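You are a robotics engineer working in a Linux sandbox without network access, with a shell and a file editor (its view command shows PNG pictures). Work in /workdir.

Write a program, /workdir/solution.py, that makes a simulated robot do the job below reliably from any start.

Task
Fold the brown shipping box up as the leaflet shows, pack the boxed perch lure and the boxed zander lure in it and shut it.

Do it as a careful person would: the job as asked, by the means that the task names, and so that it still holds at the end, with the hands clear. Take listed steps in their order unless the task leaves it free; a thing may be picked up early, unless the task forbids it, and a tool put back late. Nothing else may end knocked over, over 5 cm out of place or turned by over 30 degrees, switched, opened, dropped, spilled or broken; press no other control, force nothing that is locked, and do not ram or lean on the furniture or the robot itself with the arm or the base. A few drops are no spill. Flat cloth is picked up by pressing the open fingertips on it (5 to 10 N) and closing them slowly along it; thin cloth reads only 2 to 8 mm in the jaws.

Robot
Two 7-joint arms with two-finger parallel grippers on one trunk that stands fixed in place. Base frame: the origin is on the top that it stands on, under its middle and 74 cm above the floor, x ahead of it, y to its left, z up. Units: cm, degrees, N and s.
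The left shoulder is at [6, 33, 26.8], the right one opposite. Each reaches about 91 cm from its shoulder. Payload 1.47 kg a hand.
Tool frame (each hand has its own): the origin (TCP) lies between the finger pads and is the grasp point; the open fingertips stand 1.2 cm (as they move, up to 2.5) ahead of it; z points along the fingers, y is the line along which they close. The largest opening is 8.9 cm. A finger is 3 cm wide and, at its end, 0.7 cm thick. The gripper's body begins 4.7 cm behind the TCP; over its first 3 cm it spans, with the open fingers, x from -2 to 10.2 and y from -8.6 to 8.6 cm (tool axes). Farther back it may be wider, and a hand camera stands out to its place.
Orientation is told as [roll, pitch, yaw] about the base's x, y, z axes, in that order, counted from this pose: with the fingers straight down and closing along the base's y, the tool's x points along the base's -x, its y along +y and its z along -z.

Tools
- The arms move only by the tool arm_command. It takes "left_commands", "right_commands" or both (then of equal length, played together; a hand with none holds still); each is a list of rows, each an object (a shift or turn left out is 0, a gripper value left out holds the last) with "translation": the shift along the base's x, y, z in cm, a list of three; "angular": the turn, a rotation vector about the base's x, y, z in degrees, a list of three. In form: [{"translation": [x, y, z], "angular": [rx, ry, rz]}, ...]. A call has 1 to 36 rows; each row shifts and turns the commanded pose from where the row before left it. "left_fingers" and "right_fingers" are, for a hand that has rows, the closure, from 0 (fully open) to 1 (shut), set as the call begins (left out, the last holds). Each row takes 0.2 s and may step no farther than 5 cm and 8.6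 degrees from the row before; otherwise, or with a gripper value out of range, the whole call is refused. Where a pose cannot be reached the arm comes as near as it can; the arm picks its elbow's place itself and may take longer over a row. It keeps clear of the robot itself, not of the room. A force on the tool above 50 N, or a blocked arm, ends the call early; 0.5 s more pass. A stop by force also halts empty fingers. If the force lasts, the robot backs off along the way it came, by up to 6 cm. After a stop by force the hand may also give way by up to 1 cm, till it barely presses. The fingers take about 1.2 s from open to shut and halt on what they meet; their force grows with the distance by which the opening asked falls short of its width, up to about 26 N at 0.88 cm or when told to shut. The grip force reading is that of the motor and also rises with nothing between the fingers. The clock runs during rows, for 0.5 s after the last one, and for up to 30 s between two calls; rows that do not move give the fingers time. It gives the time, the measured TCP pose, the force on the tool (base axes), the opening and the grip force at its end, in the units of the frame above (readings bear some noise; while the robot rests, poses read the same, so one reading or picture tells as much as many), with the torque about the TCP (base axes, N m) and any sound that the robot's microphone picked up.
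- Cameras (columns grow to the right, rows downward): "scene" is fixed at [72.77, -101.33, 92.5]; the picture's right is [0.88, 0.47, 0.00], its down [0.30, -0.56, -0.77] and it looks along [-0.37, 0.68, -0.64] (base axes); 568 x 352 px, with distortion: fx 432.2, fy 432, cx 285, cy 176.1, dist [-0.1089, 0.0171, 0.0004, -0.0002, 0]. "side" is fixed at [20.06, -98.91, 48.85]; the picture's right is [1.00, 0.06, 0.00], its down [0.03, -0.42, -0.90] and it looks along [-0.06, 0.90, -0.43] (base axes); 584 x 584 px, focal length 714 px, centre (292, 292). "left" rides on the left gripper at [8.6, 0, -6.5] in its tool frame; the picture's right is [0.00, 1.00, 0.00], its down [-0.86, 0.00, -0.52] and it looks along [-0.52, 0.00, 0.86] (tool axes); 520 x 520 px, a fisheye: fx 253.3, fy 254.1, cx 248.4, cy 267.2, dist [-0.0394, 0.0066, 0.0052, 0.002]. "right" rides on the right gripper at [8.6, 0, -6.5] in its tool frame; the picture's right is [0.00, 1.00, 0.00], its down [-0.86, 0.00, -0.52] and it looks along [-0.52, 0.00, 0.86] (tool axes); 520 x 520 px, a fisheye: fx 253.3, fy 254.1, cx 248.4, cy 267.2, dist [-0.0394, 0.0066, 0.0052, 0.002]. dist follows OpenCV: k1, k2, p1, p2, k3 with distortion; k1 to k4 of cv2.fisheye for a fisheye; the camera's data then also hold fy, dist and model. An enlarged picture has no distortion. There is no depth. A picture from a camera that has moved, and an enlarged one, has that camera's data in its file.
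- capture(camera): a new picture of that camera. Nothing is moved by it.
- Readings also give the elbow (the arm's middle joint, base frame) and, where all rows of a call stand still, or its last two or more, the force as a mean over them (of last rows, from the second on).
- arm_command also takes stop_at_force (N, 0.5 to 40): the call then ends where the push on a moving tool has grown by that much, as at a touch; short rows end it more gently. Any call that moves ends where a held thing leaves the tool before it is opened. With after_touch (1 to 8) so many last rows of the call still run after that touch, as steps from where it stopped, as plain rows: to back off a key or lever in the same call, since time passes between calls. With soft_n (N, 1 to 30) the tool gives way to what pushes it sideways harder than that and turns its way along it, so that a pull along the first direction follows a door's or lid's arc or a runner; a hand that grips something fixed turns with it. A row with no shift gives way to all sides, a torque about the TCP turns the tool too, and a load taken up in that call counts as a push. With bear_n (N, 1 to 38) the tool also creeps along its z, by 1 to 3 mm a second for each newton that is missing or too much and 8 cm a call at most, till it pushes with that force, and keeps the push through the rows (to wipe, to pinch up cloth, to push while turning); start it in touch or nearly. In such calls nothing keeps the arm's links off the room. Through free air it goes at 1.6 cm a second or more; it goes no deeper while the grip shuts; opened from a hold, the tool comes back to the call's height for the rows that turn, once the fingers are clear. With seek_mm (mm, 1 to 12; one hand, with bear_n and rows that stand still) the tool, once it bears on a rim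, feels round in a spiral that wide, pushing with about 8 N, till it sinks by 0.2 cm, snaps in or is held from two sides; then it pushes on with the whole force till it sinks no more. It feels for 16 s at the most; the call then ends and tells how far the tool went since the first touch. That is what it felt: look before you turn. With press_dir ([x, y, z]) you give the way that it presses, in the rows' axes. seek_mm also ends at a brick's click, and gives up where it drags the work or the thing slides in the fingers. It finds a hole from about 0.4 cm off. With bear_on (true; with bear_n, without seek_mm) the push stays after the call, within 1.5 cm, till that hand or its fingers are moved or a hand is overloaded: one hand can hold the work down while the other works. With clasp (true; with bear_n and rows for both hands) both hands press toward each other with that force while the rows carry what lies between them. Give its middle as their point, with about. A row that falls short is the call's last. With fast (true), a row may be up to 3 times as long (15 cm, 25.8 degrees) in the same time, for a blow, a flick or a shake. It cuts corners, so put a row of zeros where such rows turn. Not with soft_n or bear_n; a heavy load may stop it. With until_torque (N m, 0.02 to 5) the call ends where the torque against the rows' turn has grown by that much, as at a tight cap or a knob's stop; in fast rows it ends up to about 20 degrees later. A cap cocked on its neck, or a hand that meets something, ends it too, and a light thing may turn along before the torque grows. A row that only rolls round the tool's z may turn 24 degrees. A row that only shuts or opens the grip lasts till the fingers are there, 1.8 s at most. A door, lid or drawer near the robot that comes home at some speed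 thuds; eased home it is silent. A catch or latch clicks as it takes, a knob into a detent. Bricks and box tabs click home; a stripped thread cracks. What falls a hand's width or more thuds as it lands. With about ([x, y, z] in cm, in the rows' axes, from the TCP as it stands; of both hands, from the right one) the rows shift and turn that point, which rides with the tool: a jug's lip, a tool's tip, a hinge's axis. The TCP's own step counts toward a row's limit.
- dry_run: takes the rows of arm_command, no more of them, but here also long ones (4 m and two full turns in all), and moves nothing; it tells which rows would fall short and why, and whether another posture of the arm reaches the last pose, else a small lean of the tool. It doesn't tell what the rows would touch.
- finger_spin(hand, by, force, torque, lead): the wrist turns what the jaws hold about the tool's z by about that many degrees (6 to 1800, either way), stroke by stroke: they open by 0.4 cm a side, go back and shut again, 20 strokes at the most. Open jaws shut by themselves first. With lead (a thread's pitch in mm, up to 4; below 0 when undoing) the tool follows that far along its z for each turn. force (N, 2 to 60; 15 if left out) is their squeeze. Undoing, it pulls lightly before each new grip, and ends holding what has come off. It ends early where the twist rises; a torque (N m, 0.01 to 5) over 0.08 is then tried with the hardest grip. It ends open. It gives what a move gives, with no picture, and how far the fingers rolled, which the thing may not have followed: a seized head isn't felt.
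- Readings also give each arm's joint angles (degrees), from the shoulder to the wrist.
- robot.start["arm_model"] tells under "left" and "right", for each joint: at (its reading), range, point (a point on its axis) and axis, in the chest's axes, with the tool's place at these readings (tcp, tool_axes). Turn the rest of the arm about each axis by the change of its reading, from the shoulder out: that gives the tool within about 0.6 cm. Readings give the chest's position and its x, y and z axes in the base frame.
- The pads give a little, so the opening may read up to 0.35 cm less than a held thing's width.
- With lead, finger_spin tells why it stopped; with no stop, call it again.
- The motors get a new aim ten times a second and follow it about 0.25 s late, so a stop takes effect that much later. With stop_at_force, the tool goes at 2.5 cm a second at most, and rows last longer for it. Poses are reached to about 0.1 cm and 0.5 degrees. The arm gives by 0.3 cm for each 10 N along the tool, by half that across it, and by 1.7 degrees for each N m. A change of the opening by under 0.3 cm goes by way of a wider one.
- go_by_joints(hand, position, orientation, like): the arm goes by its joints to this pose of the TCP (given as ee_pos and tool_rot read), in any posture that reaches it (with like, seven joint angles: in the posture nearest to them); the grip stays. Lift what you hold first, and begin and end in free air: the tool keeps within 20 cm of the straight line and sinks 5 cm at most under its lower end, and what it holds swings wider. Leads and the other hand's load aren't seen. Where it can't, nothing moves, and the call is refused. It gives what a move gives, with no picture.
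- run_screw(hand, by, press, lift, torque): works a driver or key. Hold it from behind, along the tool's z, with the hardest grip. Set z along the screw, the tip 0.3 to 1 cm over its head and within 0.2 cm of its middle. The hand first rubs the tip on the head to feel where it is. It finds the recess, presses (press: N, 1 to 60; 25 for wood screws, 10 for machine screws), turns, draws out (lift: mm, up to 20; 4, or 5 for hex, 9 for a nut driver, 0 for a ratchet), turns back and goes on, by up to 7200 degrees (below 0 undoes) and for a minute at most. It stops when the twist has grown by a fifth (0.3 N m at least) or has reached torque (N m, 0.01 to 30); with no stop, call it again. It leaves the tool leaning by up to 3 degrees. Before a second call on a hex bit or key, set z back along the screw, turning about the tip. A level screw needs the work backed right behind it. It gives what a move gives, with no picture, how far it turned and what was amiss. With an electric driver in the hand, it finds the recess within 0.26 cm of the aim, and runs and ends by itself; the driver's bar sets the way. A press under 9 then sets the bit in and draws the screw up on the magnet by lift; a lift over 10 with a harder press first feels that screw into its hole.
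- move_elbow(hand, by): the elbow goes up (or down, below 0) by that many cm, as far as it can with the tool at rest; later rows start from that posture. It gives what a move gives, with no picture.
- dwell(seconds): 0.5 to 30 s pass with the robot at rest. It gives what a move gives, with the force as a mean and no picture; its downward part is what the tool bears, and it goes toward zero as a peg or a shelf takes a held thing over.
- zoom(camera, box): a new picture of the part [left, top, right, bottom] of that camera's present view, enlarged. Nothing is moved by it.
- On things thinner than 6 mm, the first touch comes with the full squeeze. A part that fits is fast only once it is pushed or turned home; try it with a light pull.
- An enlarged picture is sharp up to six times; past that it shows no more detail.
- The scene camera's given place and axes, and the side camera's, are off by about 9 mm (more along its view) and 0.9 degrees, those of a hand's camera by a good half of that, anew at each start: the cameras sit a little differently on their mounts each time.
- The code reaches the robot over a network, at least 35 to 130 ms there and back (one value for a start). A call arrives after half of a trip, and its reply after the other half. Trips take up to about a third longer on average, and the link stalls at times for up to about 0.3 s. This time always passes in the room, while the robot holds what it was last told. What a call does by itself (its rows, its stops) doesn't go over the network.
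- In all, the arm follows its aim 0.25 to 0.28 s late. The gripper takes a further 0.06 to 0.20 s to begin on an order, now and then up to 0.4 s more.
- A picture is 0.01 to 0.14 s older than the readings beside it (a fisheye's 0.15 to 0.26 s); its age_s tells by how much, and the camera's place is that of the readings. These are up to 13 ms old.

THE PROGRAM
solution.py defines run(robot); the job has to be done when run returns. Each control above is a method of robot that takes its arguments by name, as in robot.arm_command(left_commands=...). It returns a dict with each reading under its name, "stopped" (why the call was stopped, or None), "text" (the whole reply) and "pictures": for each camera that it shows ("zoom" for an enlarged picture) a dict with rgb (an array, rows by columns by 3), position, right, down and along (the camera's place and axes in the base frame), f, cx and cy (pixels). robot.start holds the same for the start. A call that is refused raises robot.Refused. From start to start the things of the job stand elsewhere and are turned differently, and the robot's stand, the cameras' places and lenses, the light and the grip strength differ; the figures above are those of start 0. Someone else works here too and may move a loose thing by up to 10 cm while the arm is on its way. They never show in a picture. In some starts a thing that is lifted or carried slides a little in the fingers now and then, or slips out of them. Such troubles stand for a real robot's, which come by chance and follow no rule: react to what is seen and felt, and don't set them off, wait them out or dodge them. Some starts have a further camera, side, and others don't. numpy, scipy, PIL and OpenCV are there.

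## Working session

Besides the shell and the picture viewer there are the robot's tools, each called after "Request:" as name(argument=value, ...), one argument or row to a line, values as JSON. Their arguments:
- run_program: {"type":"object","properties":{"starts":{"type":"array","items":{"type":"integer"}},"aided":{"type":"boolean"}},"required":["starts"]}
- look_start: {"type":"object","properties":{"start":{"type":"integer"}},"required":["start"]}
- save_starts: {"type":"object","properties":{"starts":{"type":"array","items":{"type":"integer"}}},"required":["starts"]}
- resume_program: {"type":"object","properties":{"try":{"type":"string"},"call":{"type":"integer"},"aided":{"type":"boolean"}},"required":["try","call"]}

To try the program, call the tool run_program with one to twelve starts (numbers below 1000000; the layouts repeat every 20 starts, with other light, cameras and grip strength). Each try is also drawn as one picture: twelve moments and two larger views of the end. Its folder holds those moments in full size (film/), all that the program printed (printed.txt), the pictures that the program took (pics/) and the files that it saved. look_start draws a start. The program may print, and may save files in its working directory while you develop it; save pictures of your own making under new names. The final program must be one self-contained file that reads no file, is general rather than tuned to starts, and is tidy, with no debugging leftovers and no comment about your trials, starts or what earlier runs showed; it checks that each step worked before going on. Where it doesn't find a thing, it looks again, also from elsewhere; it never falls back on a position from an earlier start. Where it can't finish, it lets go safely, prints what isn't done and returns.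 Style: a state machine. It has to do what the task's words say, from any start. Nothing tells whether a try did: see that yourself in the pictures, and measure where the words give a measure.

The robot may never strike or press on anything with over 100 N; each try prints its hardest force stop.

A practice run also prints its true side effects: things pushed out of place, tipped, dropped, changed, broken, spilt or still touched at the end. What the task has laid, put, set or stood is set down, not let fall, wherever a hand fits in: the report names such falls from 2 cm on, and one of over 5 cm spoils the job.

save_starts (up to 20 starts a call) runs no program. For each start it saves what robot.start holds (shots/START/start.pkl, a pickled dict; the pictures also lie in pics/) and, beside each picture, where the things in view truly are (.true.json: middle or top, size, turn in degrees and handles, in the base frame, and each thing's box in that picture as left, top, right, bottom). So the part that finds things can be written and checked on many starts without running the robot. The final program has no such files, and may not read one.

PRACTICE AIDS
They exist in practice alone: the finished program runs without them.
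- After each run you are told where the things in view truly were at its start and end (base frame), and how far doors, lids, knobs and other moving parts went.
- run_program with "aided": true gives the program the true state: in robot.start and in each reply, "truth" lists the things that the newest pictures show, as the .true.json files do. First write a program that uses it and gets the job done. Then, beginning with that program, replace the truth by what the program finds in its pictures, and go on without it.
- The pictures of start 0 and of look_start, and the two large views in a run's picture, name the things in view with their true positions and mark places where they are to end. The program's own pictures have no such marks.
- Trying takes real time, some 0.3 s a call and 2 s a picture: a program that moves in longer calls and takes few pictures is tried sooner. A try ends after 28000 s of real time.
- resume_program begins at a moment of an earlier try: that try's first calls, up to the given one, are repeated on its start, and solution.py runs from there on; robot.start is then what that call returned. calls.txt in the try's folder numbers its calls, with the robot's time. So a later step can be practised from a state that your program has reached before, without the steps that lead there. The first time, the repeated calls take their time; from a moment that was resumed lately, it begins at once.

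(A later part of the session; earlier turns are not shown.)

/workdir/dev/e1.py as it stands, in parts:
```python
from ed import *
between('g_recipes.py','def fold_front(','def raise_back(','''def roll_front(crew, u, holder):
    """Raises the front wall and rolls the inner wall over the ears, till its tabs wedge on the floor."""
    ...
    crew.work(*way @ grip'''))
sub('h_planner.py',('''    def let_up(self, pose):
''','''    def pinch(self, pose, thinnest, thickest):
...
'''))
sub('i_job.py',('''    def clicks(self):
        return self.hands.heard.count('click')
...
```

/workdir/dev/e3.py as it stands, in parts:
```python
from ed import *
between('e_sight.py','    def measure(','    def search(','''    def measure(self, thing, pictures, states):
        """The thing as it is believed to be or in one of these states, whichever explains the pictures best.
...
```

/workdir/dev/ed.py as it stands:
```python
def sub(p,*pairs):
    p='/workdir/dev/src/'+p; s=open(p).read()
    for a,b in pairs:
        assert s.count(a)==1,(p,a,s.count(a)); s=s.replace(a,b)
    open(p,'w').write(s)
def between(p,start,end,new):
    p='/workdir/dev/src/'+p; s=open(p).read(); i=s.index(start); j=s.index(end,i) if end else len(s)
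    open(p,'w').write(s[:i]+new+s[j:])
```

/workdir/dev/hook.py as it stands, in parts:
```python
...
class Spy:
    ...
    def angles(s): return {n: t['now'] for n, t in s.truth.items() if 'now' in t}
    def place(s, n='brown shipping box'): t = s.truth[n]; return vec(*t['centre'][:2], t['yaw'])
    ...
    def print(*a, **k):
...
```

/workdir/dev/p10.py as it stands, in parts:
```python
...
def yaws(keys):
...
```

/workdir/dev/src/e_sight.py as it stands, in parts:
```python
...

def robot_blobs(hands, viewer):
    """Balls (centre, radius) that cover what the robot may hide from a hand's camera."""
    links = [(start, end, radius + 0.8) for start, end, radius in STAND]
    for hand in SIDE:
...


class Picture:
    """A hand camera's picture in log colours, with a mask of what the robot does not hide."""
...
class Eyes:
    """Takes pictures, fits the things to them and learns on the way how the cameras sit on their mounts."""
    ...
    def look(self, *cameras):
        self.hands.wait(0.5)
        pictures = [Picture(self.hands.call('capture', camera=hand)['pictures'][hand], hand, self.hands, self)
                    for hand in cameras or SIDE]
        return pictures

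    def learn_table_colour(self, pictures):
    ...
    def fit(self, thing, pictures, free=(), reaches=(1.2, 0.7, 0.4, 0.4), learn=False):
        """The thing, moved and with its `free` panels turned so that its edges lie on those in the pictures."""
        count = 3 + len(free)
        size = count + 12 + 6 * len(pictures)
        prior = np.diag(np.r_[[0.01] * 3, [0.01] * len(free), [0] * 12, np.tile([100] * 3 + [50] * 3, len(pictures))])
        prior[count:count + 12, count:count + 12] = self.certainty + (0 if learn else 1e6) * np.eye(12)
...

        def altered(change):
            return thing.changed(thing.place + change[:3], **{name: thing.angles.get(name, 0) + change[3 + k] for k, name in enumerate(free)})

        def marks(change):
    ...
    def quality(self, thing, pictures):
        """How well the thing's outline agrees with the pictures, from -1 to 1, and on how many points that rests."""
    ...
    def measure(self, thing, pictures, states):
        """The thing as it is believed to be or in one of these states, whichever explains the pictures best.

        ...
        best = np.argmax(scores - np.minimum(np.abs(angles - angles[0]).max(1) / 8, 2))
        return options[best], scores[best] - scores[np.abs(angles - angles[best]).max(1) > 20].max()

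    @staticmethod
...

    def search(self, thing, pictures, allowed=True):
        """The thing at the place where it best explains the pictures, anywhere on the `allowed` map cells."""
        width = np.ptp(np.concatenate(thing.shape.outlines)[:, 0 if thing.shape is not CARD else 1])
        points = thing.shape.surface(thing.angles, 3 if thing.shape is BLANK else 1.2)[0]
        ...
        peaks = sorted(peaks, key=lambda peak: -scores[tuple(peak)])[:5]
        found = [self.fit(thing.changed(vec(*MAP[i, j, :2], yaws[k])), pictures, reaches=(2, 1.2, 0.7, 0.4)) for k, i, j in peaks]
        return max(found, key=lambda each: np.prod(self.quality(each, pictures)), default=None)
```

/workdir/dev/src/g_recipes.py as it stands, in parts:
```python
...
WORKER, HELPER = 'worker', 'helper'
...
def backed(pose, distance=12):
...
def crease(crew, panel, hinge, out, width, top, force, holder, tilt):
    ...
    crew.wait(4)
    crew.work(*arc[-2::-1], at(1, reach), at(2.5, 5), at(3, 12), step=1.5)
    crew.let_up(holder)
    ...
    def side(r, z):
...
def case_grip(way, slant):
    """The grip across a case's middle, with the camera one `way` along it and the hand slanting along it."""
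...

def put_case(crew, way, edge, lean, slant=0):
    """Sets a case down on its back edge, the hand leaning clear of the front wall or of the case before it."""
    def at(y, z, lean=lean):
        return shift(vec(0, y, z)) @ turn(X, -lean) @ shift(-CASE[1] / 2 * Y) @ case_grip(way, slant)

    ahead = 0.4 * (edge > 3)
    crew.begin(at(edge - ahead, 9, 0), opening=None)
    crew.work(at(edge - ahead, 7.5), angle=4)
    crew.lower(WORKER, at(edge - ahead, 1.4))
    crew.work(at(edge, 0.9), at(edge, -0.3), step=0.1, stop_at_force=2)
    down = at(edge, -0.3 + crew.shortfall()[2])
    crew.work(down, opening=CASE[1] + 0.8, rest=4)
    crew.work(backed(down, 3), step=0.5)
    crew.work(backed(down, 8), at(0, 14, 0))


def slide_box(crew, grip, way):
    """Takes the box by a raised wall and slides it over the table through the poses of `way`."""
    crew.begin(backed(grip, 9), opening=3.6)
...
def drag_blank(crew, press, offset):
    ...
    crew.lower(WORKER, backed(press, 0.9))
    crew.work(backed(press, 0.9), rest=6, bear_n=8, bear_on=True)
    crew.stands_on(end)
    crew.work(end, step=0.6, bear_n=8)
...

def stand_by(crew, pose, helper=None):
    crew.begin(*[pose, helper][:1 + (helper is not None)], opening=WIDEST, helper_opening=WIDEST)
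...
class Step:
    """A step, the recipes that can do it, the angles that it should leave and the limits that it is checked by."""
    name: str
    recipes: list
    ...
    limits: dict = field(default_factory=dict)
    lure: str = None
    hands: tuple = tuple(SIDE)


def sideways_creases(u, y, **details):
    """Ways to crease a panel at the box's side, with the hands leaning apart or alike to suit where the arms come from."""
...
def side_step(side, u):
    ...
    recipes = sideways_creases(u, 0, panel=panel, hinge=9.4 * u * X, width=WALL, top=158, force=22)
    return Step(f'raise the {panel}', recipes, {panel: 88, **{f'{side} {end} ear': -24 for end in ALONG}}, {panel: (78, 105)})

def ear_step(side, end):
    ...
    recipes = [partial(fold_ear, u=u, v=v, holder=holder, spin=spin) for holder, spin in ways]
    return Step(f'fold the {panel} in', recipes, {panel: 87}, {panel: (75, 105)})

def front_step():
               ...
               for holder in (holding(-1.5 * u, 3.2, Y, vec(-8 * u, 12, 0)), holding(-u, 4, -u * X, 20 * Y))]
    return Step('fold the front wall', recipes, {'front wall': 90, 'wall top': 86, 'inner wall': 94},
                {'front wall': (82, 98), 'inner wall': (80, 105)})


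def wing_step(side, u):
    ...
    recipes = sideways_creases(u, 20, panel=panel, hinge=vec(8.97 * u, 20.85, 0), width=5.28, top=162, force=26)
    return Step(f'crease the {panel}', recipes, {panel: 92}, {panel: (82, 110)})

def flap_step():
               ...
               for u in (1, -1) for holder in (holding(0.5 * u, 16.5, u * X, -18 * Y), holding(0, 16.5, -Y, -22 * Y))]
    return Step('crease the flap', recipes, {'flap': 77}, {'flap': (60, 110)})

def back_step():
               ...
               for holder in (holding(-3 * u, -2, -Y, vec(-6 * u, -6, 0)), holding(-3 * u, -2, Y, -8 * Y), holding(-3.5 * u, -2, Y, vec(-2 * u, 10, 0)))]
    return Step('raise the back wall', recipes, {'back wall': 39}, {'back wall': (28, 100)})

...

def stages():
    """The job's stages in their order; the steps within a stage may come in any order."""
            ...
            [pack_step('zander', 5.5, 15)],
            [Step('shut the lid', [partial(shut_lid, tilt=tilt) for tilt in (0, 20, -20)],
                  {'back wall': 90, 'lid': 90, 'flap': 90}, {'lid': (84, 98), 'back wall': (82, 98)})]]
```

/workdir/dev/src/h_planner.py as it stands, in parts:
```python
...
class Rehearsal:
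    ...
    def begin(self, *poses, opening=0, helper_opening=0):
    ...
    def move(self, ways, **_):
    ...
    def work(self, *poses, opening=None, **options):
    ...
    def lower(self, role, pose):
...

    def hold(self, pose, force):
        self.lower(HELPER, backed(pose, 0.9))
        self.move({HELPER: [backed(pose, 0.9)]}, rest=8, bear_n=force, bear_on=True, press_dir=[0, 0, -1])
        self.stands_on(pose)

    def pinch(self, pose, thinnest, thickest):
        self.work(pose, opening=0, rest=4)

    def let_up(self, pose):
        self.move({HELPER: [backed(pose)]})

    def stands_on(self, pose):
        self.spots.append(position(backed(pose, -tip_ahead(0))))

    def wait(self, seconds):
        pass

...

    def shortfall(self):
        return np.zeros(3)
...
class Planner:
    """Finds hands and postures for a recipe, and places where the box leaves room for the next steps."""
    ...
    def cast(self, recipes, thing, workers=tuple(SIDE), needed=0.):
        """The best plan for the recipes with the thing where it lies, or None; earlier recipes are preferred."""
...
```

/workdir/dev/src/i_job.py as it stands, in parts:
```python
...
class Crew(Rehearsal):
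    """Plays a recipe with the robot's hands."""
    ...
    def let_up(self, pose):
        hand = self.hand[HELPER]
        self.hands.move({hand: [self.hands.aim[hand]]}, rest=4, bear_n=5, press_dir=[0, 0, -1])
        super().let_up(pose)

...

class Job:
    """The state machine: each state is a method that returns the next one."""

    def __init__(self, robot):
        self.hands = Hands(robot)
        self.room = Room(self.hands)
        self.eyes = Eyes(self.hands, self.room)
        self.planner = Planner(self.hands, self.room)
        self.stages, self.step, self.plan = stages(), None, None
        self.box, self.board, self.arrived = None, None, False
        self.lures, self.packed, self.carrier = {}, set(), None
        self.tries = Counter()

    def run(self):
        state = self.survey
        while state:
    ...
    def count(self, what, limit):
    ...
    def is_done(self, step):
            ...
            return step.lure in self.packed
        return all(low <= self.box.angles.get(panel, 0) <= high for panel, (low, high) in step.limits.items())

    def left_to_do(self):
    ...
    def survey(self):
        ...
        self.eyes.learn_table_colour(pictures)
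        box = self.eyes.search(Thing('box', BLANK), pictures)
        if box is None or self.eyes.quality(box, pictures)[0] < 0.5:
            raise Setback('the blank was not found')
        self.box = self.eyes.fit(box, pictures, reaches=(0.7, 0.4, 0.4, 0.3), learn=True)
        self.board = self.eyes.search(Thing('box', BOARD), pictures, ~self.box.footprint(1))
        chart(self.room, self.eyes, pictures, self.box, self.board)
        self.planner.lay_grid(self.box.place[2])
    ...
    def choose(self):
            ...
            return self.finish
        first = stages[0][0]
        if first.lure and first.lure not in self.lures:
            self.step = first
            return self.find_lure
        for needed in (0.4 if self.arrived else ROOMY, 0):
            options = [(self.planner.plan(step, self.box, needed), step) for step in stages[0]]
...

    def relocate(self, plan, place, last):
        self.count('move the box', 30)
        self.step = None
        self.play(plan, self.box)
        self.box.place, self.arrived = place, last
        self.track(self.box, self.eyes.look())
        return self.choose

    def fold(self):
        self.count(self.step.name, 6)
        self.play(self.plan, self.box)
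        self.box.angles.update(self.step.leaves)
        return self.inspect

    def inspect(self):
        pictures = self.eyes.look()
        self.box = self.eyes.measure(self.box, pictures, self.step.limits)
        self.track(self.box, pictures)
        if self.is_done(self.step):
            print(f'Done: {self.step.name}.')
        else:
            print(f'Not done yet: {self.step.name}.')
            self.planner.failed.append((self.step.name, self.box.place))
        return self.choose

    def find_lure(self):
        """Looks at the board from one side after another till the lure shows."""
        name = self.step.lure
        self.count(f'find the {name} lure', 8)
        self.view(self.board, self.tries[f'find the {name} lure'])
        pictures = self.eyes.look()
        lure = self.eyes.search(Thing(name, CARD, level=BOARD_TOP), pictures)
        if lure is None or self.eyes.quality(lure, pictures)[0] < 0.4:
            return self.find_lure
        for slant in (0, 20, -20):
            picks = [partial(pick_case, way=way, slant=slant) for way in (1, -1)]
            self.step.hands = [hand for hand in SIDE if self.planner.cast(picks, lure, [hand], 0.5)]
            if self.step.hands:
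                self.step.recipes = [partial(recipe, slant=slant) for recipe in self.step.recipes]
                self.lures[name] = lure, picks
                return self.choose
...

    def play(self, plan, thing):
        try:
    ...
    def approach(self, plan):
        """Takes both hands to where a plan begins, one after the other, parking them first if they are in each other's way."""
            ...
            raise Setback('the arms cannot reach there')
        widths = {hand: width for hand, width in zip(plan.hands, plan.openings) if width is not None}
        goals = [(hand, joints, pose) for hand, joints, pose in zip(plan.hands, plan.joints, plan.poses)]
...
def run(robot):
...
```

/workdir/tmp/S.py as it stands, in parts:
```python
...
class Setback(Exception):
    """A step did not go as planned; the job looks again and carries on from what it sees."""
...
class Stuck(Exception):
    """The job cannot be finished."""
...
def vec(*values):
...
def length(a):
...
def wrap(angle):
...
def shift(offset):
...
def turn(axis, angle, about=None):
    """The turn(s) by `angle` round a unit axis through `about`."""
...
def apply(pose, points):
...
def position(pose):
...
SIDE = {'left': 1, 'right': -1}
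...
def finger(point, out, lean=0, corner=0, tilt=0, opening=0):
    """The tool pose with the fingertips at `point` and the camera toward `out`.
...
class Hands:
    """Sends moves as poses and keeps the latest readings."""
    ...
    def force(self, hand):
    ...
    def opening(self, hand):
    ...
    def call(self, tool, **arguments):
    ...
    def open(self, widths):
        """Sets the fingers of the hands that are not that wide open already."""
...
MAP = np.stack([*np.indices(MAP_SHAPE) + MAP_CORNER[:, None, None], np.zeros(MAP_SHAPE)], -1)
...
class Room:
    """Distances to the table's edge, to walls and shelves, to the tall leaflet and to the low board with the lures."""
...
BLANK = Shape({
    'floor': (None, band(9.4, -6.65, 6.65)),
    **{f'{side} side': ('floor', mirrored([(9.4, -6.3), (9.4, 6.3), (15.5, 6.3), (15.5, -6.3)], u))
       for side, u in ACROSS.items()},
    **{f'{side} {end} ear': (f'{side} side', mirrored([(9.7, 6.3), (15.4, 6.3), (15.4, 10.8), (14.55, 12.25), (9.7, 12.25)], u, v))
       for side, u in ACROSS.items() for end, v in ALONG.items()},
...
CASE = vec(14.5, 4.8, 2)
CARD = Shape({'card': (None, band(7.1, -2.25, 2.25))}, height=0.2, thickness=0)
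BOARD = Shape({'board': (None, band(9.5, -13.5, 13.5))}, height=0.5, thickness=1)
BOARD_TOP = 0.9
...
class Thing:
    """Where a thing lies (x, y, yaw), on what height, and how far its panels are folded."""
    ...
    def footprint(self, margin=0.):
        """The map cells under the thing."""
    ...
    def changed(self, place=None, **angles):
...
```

View /workdir/tmp/a.png

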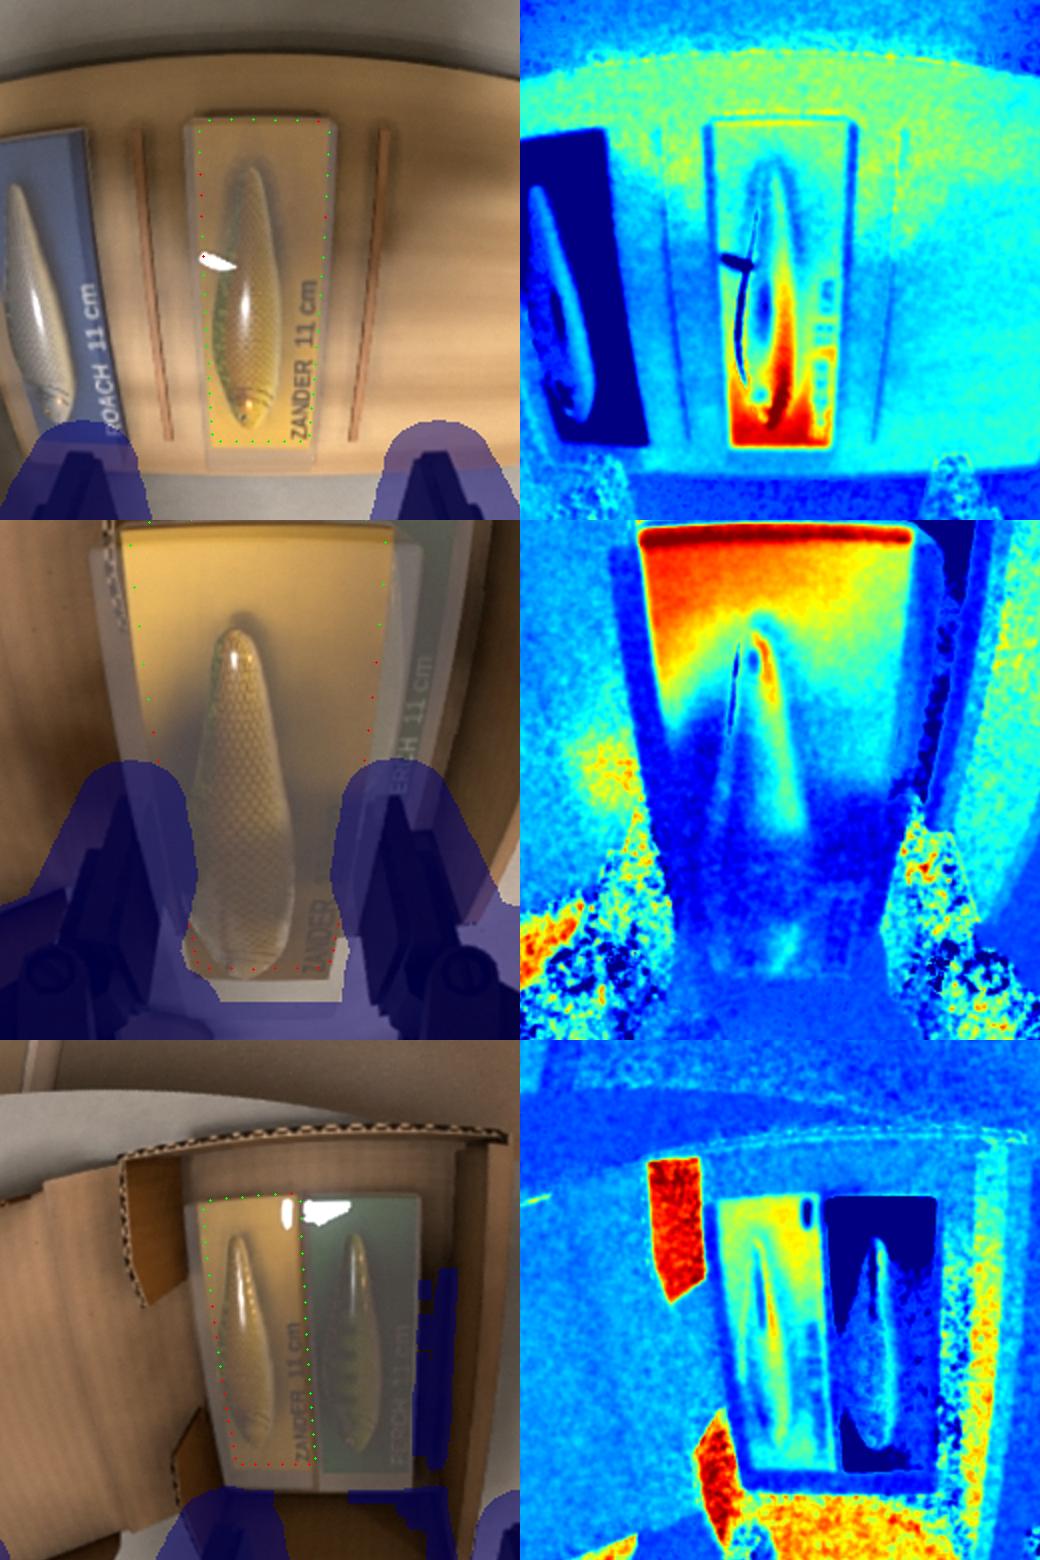

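```bash
cd /workdir/dev; cat > e4.py <<'E'
from ed import *
# ---- sight
sub('e_sight.py',
('''        pictures = [Picture(self.hands.call('capture', camera=hand)['pictures'][hand], hand, self.hands, self)
                    for hand in cameras or SIDE]
        return pictures
''','''        return [Picture(self.hands.call('capture', camera=hand)['pictures'][hand], hand, self.hands, self) for hand in cameras or SIDE]
'''),
('''        count = 3 + len(free)
''','''        count = 4 + len(free)
'''),
('''        prior = np.diag(np.r_[[0.01] * 3, [0.01] * len(free), [0] * 12,''','''        firmness = 0.5 if thing.shape is CARD else 1e6
        prior = np.diag(np.r_[[0.01] * 3, firmness, [0.02] * len(free), [0] * 12,'''),
('''            return thing.changed(thing.place + change[:3], **{name: thing.angles.get(name, 0) + change[3 + k] for k, name in enumerate(free)})
''','''            angles = {name: thing.angles.get(name, 0) + change[4 + k] for k, name in enumerate(free)}
            return replace(thing.changed(thing.place + change[:3], **angles), level=thing.level + change[3])
'''),
('''        return options[best], scores[best] - scores[np.abs(angles - angles[best]).max(1) > 20].max()
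''','''        lead = scores[best] - scores[np.abs(angles - angles[best]).max(1) > 20].max()
        return self.fit(options[best], pictures, [panel for panel in states[0] if panel != 'wall top'], (0.7, 0.4, 0.3)), lead
'''),
('''    def search(self, thing, pictures, allowed=True):
        """The thing at the place where it best explains the pictures, anywhere on the `allowed` map cells."""
''','''    def find(self, thing, pictures):
        """The thing near its last place or else anywhere; None if the pictures do not show it."""
        raised = [panel for panel, angle in thing.angles.items() if abs(angle) > 10 and panel != 'wall top']
        found = self.fit(thing, pictures, raised)
        if self.quality(found, pictures)[0] < SURE:
            found = self.best([found, *self.search(thing, pictures)], pictures)
        elif thing.shape is BLANK:
            found = self.fit(found, pictures, raised, (0.4, 0.3), learn=True)
        return found and replace(found, angles=dict(thing.angles))

    def best(self, things, pictures):
        qualities = [self.quality(thing, pictures) for thing in things]
        scores = [quality * count * (quality > LIKELY) for quality, count in qualities]
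        return things[np.argmax(scores)] if any(scores) else None

    def search(self, thing, pictures, allowed=True):
        """The thing at the few places on the `allowed` map cells where the pictures show most of its colour."""
'''),
('''        found = [self.fit(thing.changed(vec(*MAP[i, j, :2], yaws[k])), pictures, reaches=(2, 1.2, 0.7, 0.4)) for k, i, j in peaks]
        return max(found, key=lambda each: np.prod(self.quality(each, pictures)), default=None)''',
'''        return [self.fit(thing.changed(vec(*MAP[i, j, :2], yaws[k])), pictures, reaches=(2, 1.2, 0.7, 0.4)) for k, i, j in peaks]'''),
('''

def robot_blobs(''','''
# How well an outline must agree with the pictures to be taken at all, and to be taken without a further search.
LIKELY, SURE = 0.3, 0.65


def robot_blobs('''))
# ---- recipes
sub('g_recipes.py',
('at(1, reach), at(2.5, 5), at(3, 12), step=1.5)','at(1, reach), at(2.5, 5), at(2.5, 9), at(-1, 13), step=1.5)'),
('''    """A step, the recipes that can do it, the angles that it should leave and the limits that it is checked by."""
''','''    """A step, the recipes that can do it and the angles that it should leave.

    It is done when the angles are within `limits` and its `sound` was heard; `states` are the angles that a try may leave.
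    """
'''),
('''    lure: str = None
''','''    states: list = ()
    sound: str = ''
    lure: str = None
'''),
('''def sideways_creases(''','''def swept(panel, low=0, step=5):
    return [{panel: angle} for angle in range(low, 111, step)]


def sideways_creases('''),
('{panel: (78, 105)})','{panel: (78, 110)}, swept(panel))'),
('{panel: (75, 105)})','{panel: (75, 110)}, swept(panel, -30))'),
('''    return Step('fold the front wall', recipes, {'front wall': 90, 'wall top': 86, 'inner wall': 94},
                {'front wall': (82, 98), 'inner wall': (80, 105)})
''','''    leaves = {'front wall': 90, 'wall top': 82, 'inner wall': 98}
    states = [{'front wall': wall, 'wall top': curl, 'inner wall': curl} for wall in range(0, 78, 7) for curl in range(0, 61, 12)]
    return Step('fold the front wall', recipes, leaves, {'front wall': (80, 100), 'inner wall': (80, 120)}, [leaves, *states], 'click')
'''),
('{panel: (82, 110)})','{panel: (80, 115)}, swept(panel))'),
("{'flap': (60, 110)})","{'flap': (60, 115)}, swept('flap'))"),
("{'back wall': (28, 100)})","{'back wall': (28, 110)}, swept('back wall', step=3))"),
('''def stages():''','''def shut_step():
    leaves = {'back wall': 89, 'lid': 91, 'flap': 88}
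    states = [{'back wall': wall, 'lid': lid, 'flap': 80} for wall in range(34, 95, 5) for lid in range(0, 85, 6)]
    return Step('shut the lid', [partial(shut_lid, tilt=tilt) for tilt in (0, 20, -20)], leaves,
                {'lid': (84, 100), 'back wall': (80, 98)}, [leaves, *states])


def stages():'''),
('''            [Step('shut the lid', [partial(shut_lid, tilt=tilt) for tilt in (0, 20, -20)],
                  {'back wall': 90, 'lid': 90, 'flap': 90}, {'lid': (84, 98), 'back wall': (82, 98)})]]''','''            [shut_step()]]'''),
('''def stand_by(crew, pose, helper=None):''','''def stand_by(crew, pose, helper=None):'''))
between('g_recipes.py','def put_case(','def slide_box(','''def put_case(crew, way, edge, lean, slant=0):
    """Sets a case down on its back edge, the hand leaning clear of the front wall or of the case before it."""
    def at(y, z, lean=lean):
        return shift(vec(-slid, y, z)) @ turn(X, -lean) @ shift(-CASE[1] / 2 * Y) @ case_grip(way, slant)

    ahead, slid = 0.4 * (edge > 3), 0
    crew.begin(at(edge - ahead, 9, 0), opening=None)
    slid = crew.slid(vec(0, edge - ahead - CASE[1] / 2, 9))
    crew.work(at(edge - ahead, 7.5), angle=4)
    crew.lower(WORKER, at(edge - ahead, 4))
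    crew.work(at(edge - ahead, 1.4), at(edge, 0.9), at(edge, -0.5), step=0.15, stop_at_force=2)
    down = shift(crew.shortfall()) @ at(edge, -0.5)
    crew.work(down, opening=CASE[1] + 0.8, rest=4)
    crew.work(backed(down, 3), step=0.5)
    crew.work(backed(down, 8), at(0, 14, 0))


''')
sub('h_planner.py',('''        self.lower(HELPER, backed(pose, 0.9))
        self.move({HELPER: [backed(pose, 0.9)]}, rest=8, bear_n=force, bear_on=True, press_dir=[0, 0, -1])
        self.stands_on(pose)
''','''        self.lower(HELPER, backed(pose, 0.9))
        self.land(HELPER, pose, force)
        self.stands_on(pose)

    def land(self, role, pose, force):
        self.move({role: [pose]})
'''),('''    def shortfall(self):''','''    def slid(self, middle):
        return 0

    def shortfall(self):'''))
sub('g_recipes.py',('''    crew.work(backed(press, 0.9), rest=6, bear_n=8, bear_on=True)
''','''    crew.land(WORKER, press, 8)
'''))
# ---- job
between('i_job.py','    def hold(self, pose, force):','    def pinch(','''    def hold(self, pose, force):
        super().hold(pose, force)
        self.job.confirm(self.thing, self.hand[WORKER])
        self.held_at = position(self.hands.pose(self.hand[HELPER]))

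    def land(self, role, pose, force):
        self.move({role: [backed(pose, -0.6)]}, step=0.15, stop_at_force=2)
        self.bear(role, force, rest=7, bear_on=True)
        if self.hands.force(self.hand[role])[2] < force / 2:
            raise Setback('the finger found nothing to bear on')

    def bear(self, role, force, **options):
        hand = self.hand[role]
        self.hands.move({hand: [self.hands.aim[hand]]}, bear_n=force, press_dir=[0, 0, -1], **options)

''')
sub('i_job.py',('''        hand = self.hand[HELPER]
        self.hands.move({hand: [self.hands.aim[hand]]}, rest=4, bear_n=5, press_dir=[0, 0, -1])
''','''        self.bear(HELPER, 5, rest=4)
'''),('''    def shortfall(self):''','''    def slid(self, middle):
        """How far the case in the hand has slid along itself from where its `middle` should be."""
        self.job.confirm(self.thing)
        x, y, z = apply(self.thing.pose, middle[None])[0]
        held = Thing(self.job.step.lure, CARD, vec(x, y, self.thing.place[2]), z)
        seen = self.job.eyes.fit(held, self.job.eyes.look(self.hand[WORKER]), reaches=(2.5, 1.5, 0.7, 0.4))
        return np.clip((position(seen.pose) - position(held.pose)) @ self.thing.pose[:3, 0], -3, 3)

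    def shortfall(self):'''))
between('i_job.py','class Job:','    def run(self):','''class Job:
    """The state machine: each state is a method that returns the next one."""

    def __init__(self, robot):
        self.hands = Hands(robot)
        self.room = Room(self.hands)
        self.eyes = Eyes(self.hands, self.room)
        self.planner = Planner(self.hands, self.room)
        self.stages, self.step, self.plan = stages(), None, None
        self.box, self.board, self.arrived = None, None, False
        self.lures, self.packed = {}, set()
        self.picks, self.carrier = None, None
        self.tries, self.looks = Counter(), 0

''')
sub('i_job.py',('''        return all(low <= self.box.angles.get(panel, 0) <= high for panel, (low, high) in step.limits.items())
''','''        return step.sound in self.hands.heard and all(low <= self.box.angles.get(panel, 0) <= high
                                                      for panel, (low, high) in step.limits.items())
'''),('''        box = self.eyes.search(Thing('box', BLANK), pictures)
        if box is None or self.eyes.quality(box, pictures)[0] < 0.5:
            raise Setback('the blank was not found')
        self.box = self.eyes.fit(box, pictures, reaches=(0.7, 0.4, 0.4, 0.3), learn=True)
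        self.board = self.eyes.search(Thing('box', BOARD), pictures, ~self.box.footprint(1))
''','''        box = self.eyes.best(self.eyes.search(Thing('box', BLANK), pictures), pictures)
        board = box and self.eyes.best(self.eyes.search(Thing('box', BOARD), pictures, ~box.footprint(1)), pictures)
        if not board:
            raise Setback('the blank and the board were not both found')
        self.box, self.board = self.eyes.fit(box, pictures, reaches=(0.7, 0.4, 0.4, 0.3), learn=True), board
        self.lures = {name: Thing(name, CARD, board.place, BOARD_TOP) for name in ('perch', 'zander')}
'''),('''        first = stages[0][0]
        if first.lure and first.lure not in self.lures:
            self.step = first
            return self.find_lure
''','''        self.step = stages[0][0]
        if self.carrier:
            self.plan = self.planner.cast(self.step.recipes, self.box, [self.carrier])
            return self.put if self.plan else self.put_back
        if self.step.lure and not self.picks:
            return self.find_lure
'''))
between('i_job.py','    def relocate(self','    def play(self','''    def relocate(self, plan, place, last):
        self.count('move the box', 30)
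        self.step = None
        self.play(plan, self.box)
        self.box.place, self.arrived = place, last
        return self.examine

    def fold(self):
        self.count(self.step.name, 7)
        self.play(self.plan, self.box)
        self.box.angles.update(self.step.leaves)
        return self.examine

    def examine(self):
        """Finds the box again and measures the panels of the step just tried."""
        pictures = self.eyes.look()
        box = self.eyes.find(self.box, pictures)
        if box is None:
            return self.look_again
        self.box = box
        if self.step and self.step.states:
            self.box, lead = self.eyes.measure(box, pictures, self.step.states)
            if self.looks < 2 and lead < (3 if self.is_done(self.step) else 8):
                self.box = box
                return self.look_again
            self.report(self.step)
        self.step, self.looks = None, 0
        return self.choose

    def look_again(self):
        self.looks += 1
        if self.looks > 8:
            raise Stuck('the box is nowhere to be seen')
        self.view(self.box)
        return self.examine

    def find_lure(self):
        """Looks where the lure was last, from one side after another, and then round the box and the board."""
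        name = self.step.lure
        self.count(f'find the {name} lure', 20)
        self.view((self.lures[name], self.lures[name], self.box, self.board)[self.looks % 4])
        self.looks += 1
        return self.check_lure

    def check_lure(self):
        """Tells whether the lure lies in the box and, if it does not, how it can be picked up."""
        lure = self.eyes.find(self.lures[self.step.lure], self.eyes.look())
        if lure is None:
            return self.find_lure
        self.lures[lure.name], self.looks = lure, 0
        if (np.abs(apply(np.linalg.inv(self.box.pose) @ lure.pose, CARD.outlines[0])) < (9.6, 7, 3.5)).all():
            self.packed.add(lure.name)
            self.report(self.step)
            return self.choose
        for slant in (0, 20, -20, 35, -35):
            picks = [partial(pick_case, way=way, slant=slant) for way in (1, -1)]
            self.step.hands = [hand for hand in SIDE if self.planner.cast(picks, lure, [hand], 0.5)]
            if self.step.hands:
                self.step.recipes, self.picks = [partial(recipe, slant=slant) for recipe in self.step.recipes], picks
                return self.choose
        raise Stuck(f'no hand reaches the {lure.name} lure')

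    def pick(self):
        self.count(self.step.name, 8)
        hand, lure = self.plan.hands[0], self.lures[self.step.lure]
        self.play(self.planner.cast(self.picks, lure, [hand]), lure)
        self.carrier = hand
        return self.choose

    def put(self):
        self.play(self.plan, self.box)
        self.let_go()
        return self.check_lure

    def put_back(self):
        """Sets the lure down where it came from, as the box is out of this hand's reach."""
        lure, hand = self.lures[self.step.lure], self.carrier
        plan = self.planner.cast([partial(recipe, edge=CASE[1] / 2, lean=0) for recipe in self.step.recipes], lure, [hand])
        self.approach(plan)
        plan.recipe(Crew(self, plan, lure, blind=True))
        self.carrier = self.picks = None
        return self.choose

    def recover(self):
        """Lifts the hands, notes whether a lure is still held and looks at the box anew."""
        self.count('recover', 30)
        self.hands.wait(0.5)
        if self.carrier and abs(self.hands.opening(self.carrier) - CASE[1]) > 0.4:
            self.let_go()
        self.picks = None
        self.withdraw()
        return self.examine if self.box else self.survey

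    def finish(self):
        try:
            if self.carrier:
                self.step = self.left_to_do()[0][0]
                self.put_back()
            self.withdraw()
        except Setback as setback:
            print(f'The hands could not be cleared: {setback}.')
        left = [step.name for stage in self.left_to_do() for step in stage]
        print(f'Not done: {"; ".join(left)}.' if left else 'The box is folded, packed and shut.')

    # ------------------------------------------------------------ what the states share

    def report(self, step):
        print(f'{"Done" if self.is_done(step) else "Not done yet"}: {step.name}.')
        if not self.is_done(step):
            self.planner.failed.append((step.name, self.box.place))

    def let_go(self):
        """Notes that the lure has left the hand; it is looked for under it."""
        lure, pose = self.lures[self.left_to_do()[0][0].lure], self.hands.pose(self.carrier)
        lure.place, lure.level = vec(*pose[:2, 3], math.degrees(math.atan2(pose[1, 0], pose[0, 0]))), 0.3
        self.carrier = self.picks = None

    def withdraw(self):
        for hand in SIDE:
            pose = self.hands.aim[hand] = self.hands.pose(hand)
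            if hand != self.carrier and 0.15 < self.hands.opening(hand) < CASE[1] + 0.4:
                self.hands.open({hand: self.hands.opening(hand) + 2})
            for _ in range(8 * (pose[2, 3] < 16)):
                with suppress(OutOfReach):
                    self.hands.move({hand: [shift((17 - pose[2, 3]) * Z) @ pose]}, step=1.2)
                    break

    def view(self, thing):
        """Brings a hand's camera over a thing, each time from another side."""
        self.tries['views'] += 1
        workers = [hand for hand in SIDE if hand != self.carrier]
        for offsets, turned in itertools.product(((2, -5), (9, -13)), (0, 45, -45, 90)):
            outs = [turn(Z, 70 * self.tries['views'] + turned + side)[:3, 0] for side in (0, 180)]
            recipes = [partial(stand_by, pose=finger(offset * out + 20 * Z, out)) for offset in offsets for out in outs]
            plan = self.planner.cast(recipes, thing, workers, 0.5)
            if plan:
                return self.approach(plan)
        raise Setback('no hand can be brought to look there')

    def confirm(self, thing, *cameras):
        """Takes a last look before a thing is touched."""
        pictures = self.eyes.look(*cameras)
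        found = self.eyes.find(thing, pictures)
        if found is None and cameras and self.eyes.quality(thing, pictures)[1] < 25:
            return
        if found is None:
            raise Setback(f'the {thing.name} is not to be seen')
        change = wrap(found.place - thing.place)
        distance = length(change * (1, 1, 0.3))
        thing.place, thing.level = thing.place + change * (0.6 if distance < 0.6 else 1), found.level
        if distance > 2:
            raise Setback(f'the {thing.name} has moved')

''')
sub('i_job.py',('for hand, width in zip(plan.hands, plan.openings) if width is not None}','for hand, width in zip(plan.hands, plan.openings) if hand != self.carrier}'))
sub('g_recipes.py',(', opening=None)\n    slid',')\n    slid'))
E
python3 e4.py; grep -n "blind\|opening=None" src/*.py
```

```text
src/b_arm.py:203:    def move(self, ways, step=3., angle=8., opening=None, rest=0, **options):
src/h_planner.py:22:    def work(self, *poses, opening=None, **options):
src/h_planner.py:23:        return self.move({WORKER: poses}, opening=None if opening is None else {WORKER: opening}, **options)
src/i_job.py:15:    def move(self, ways, opening=None, **options):
src/i_job.py:239:        plan.recipe(Crew(self, plan, lure, blind=True))
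```

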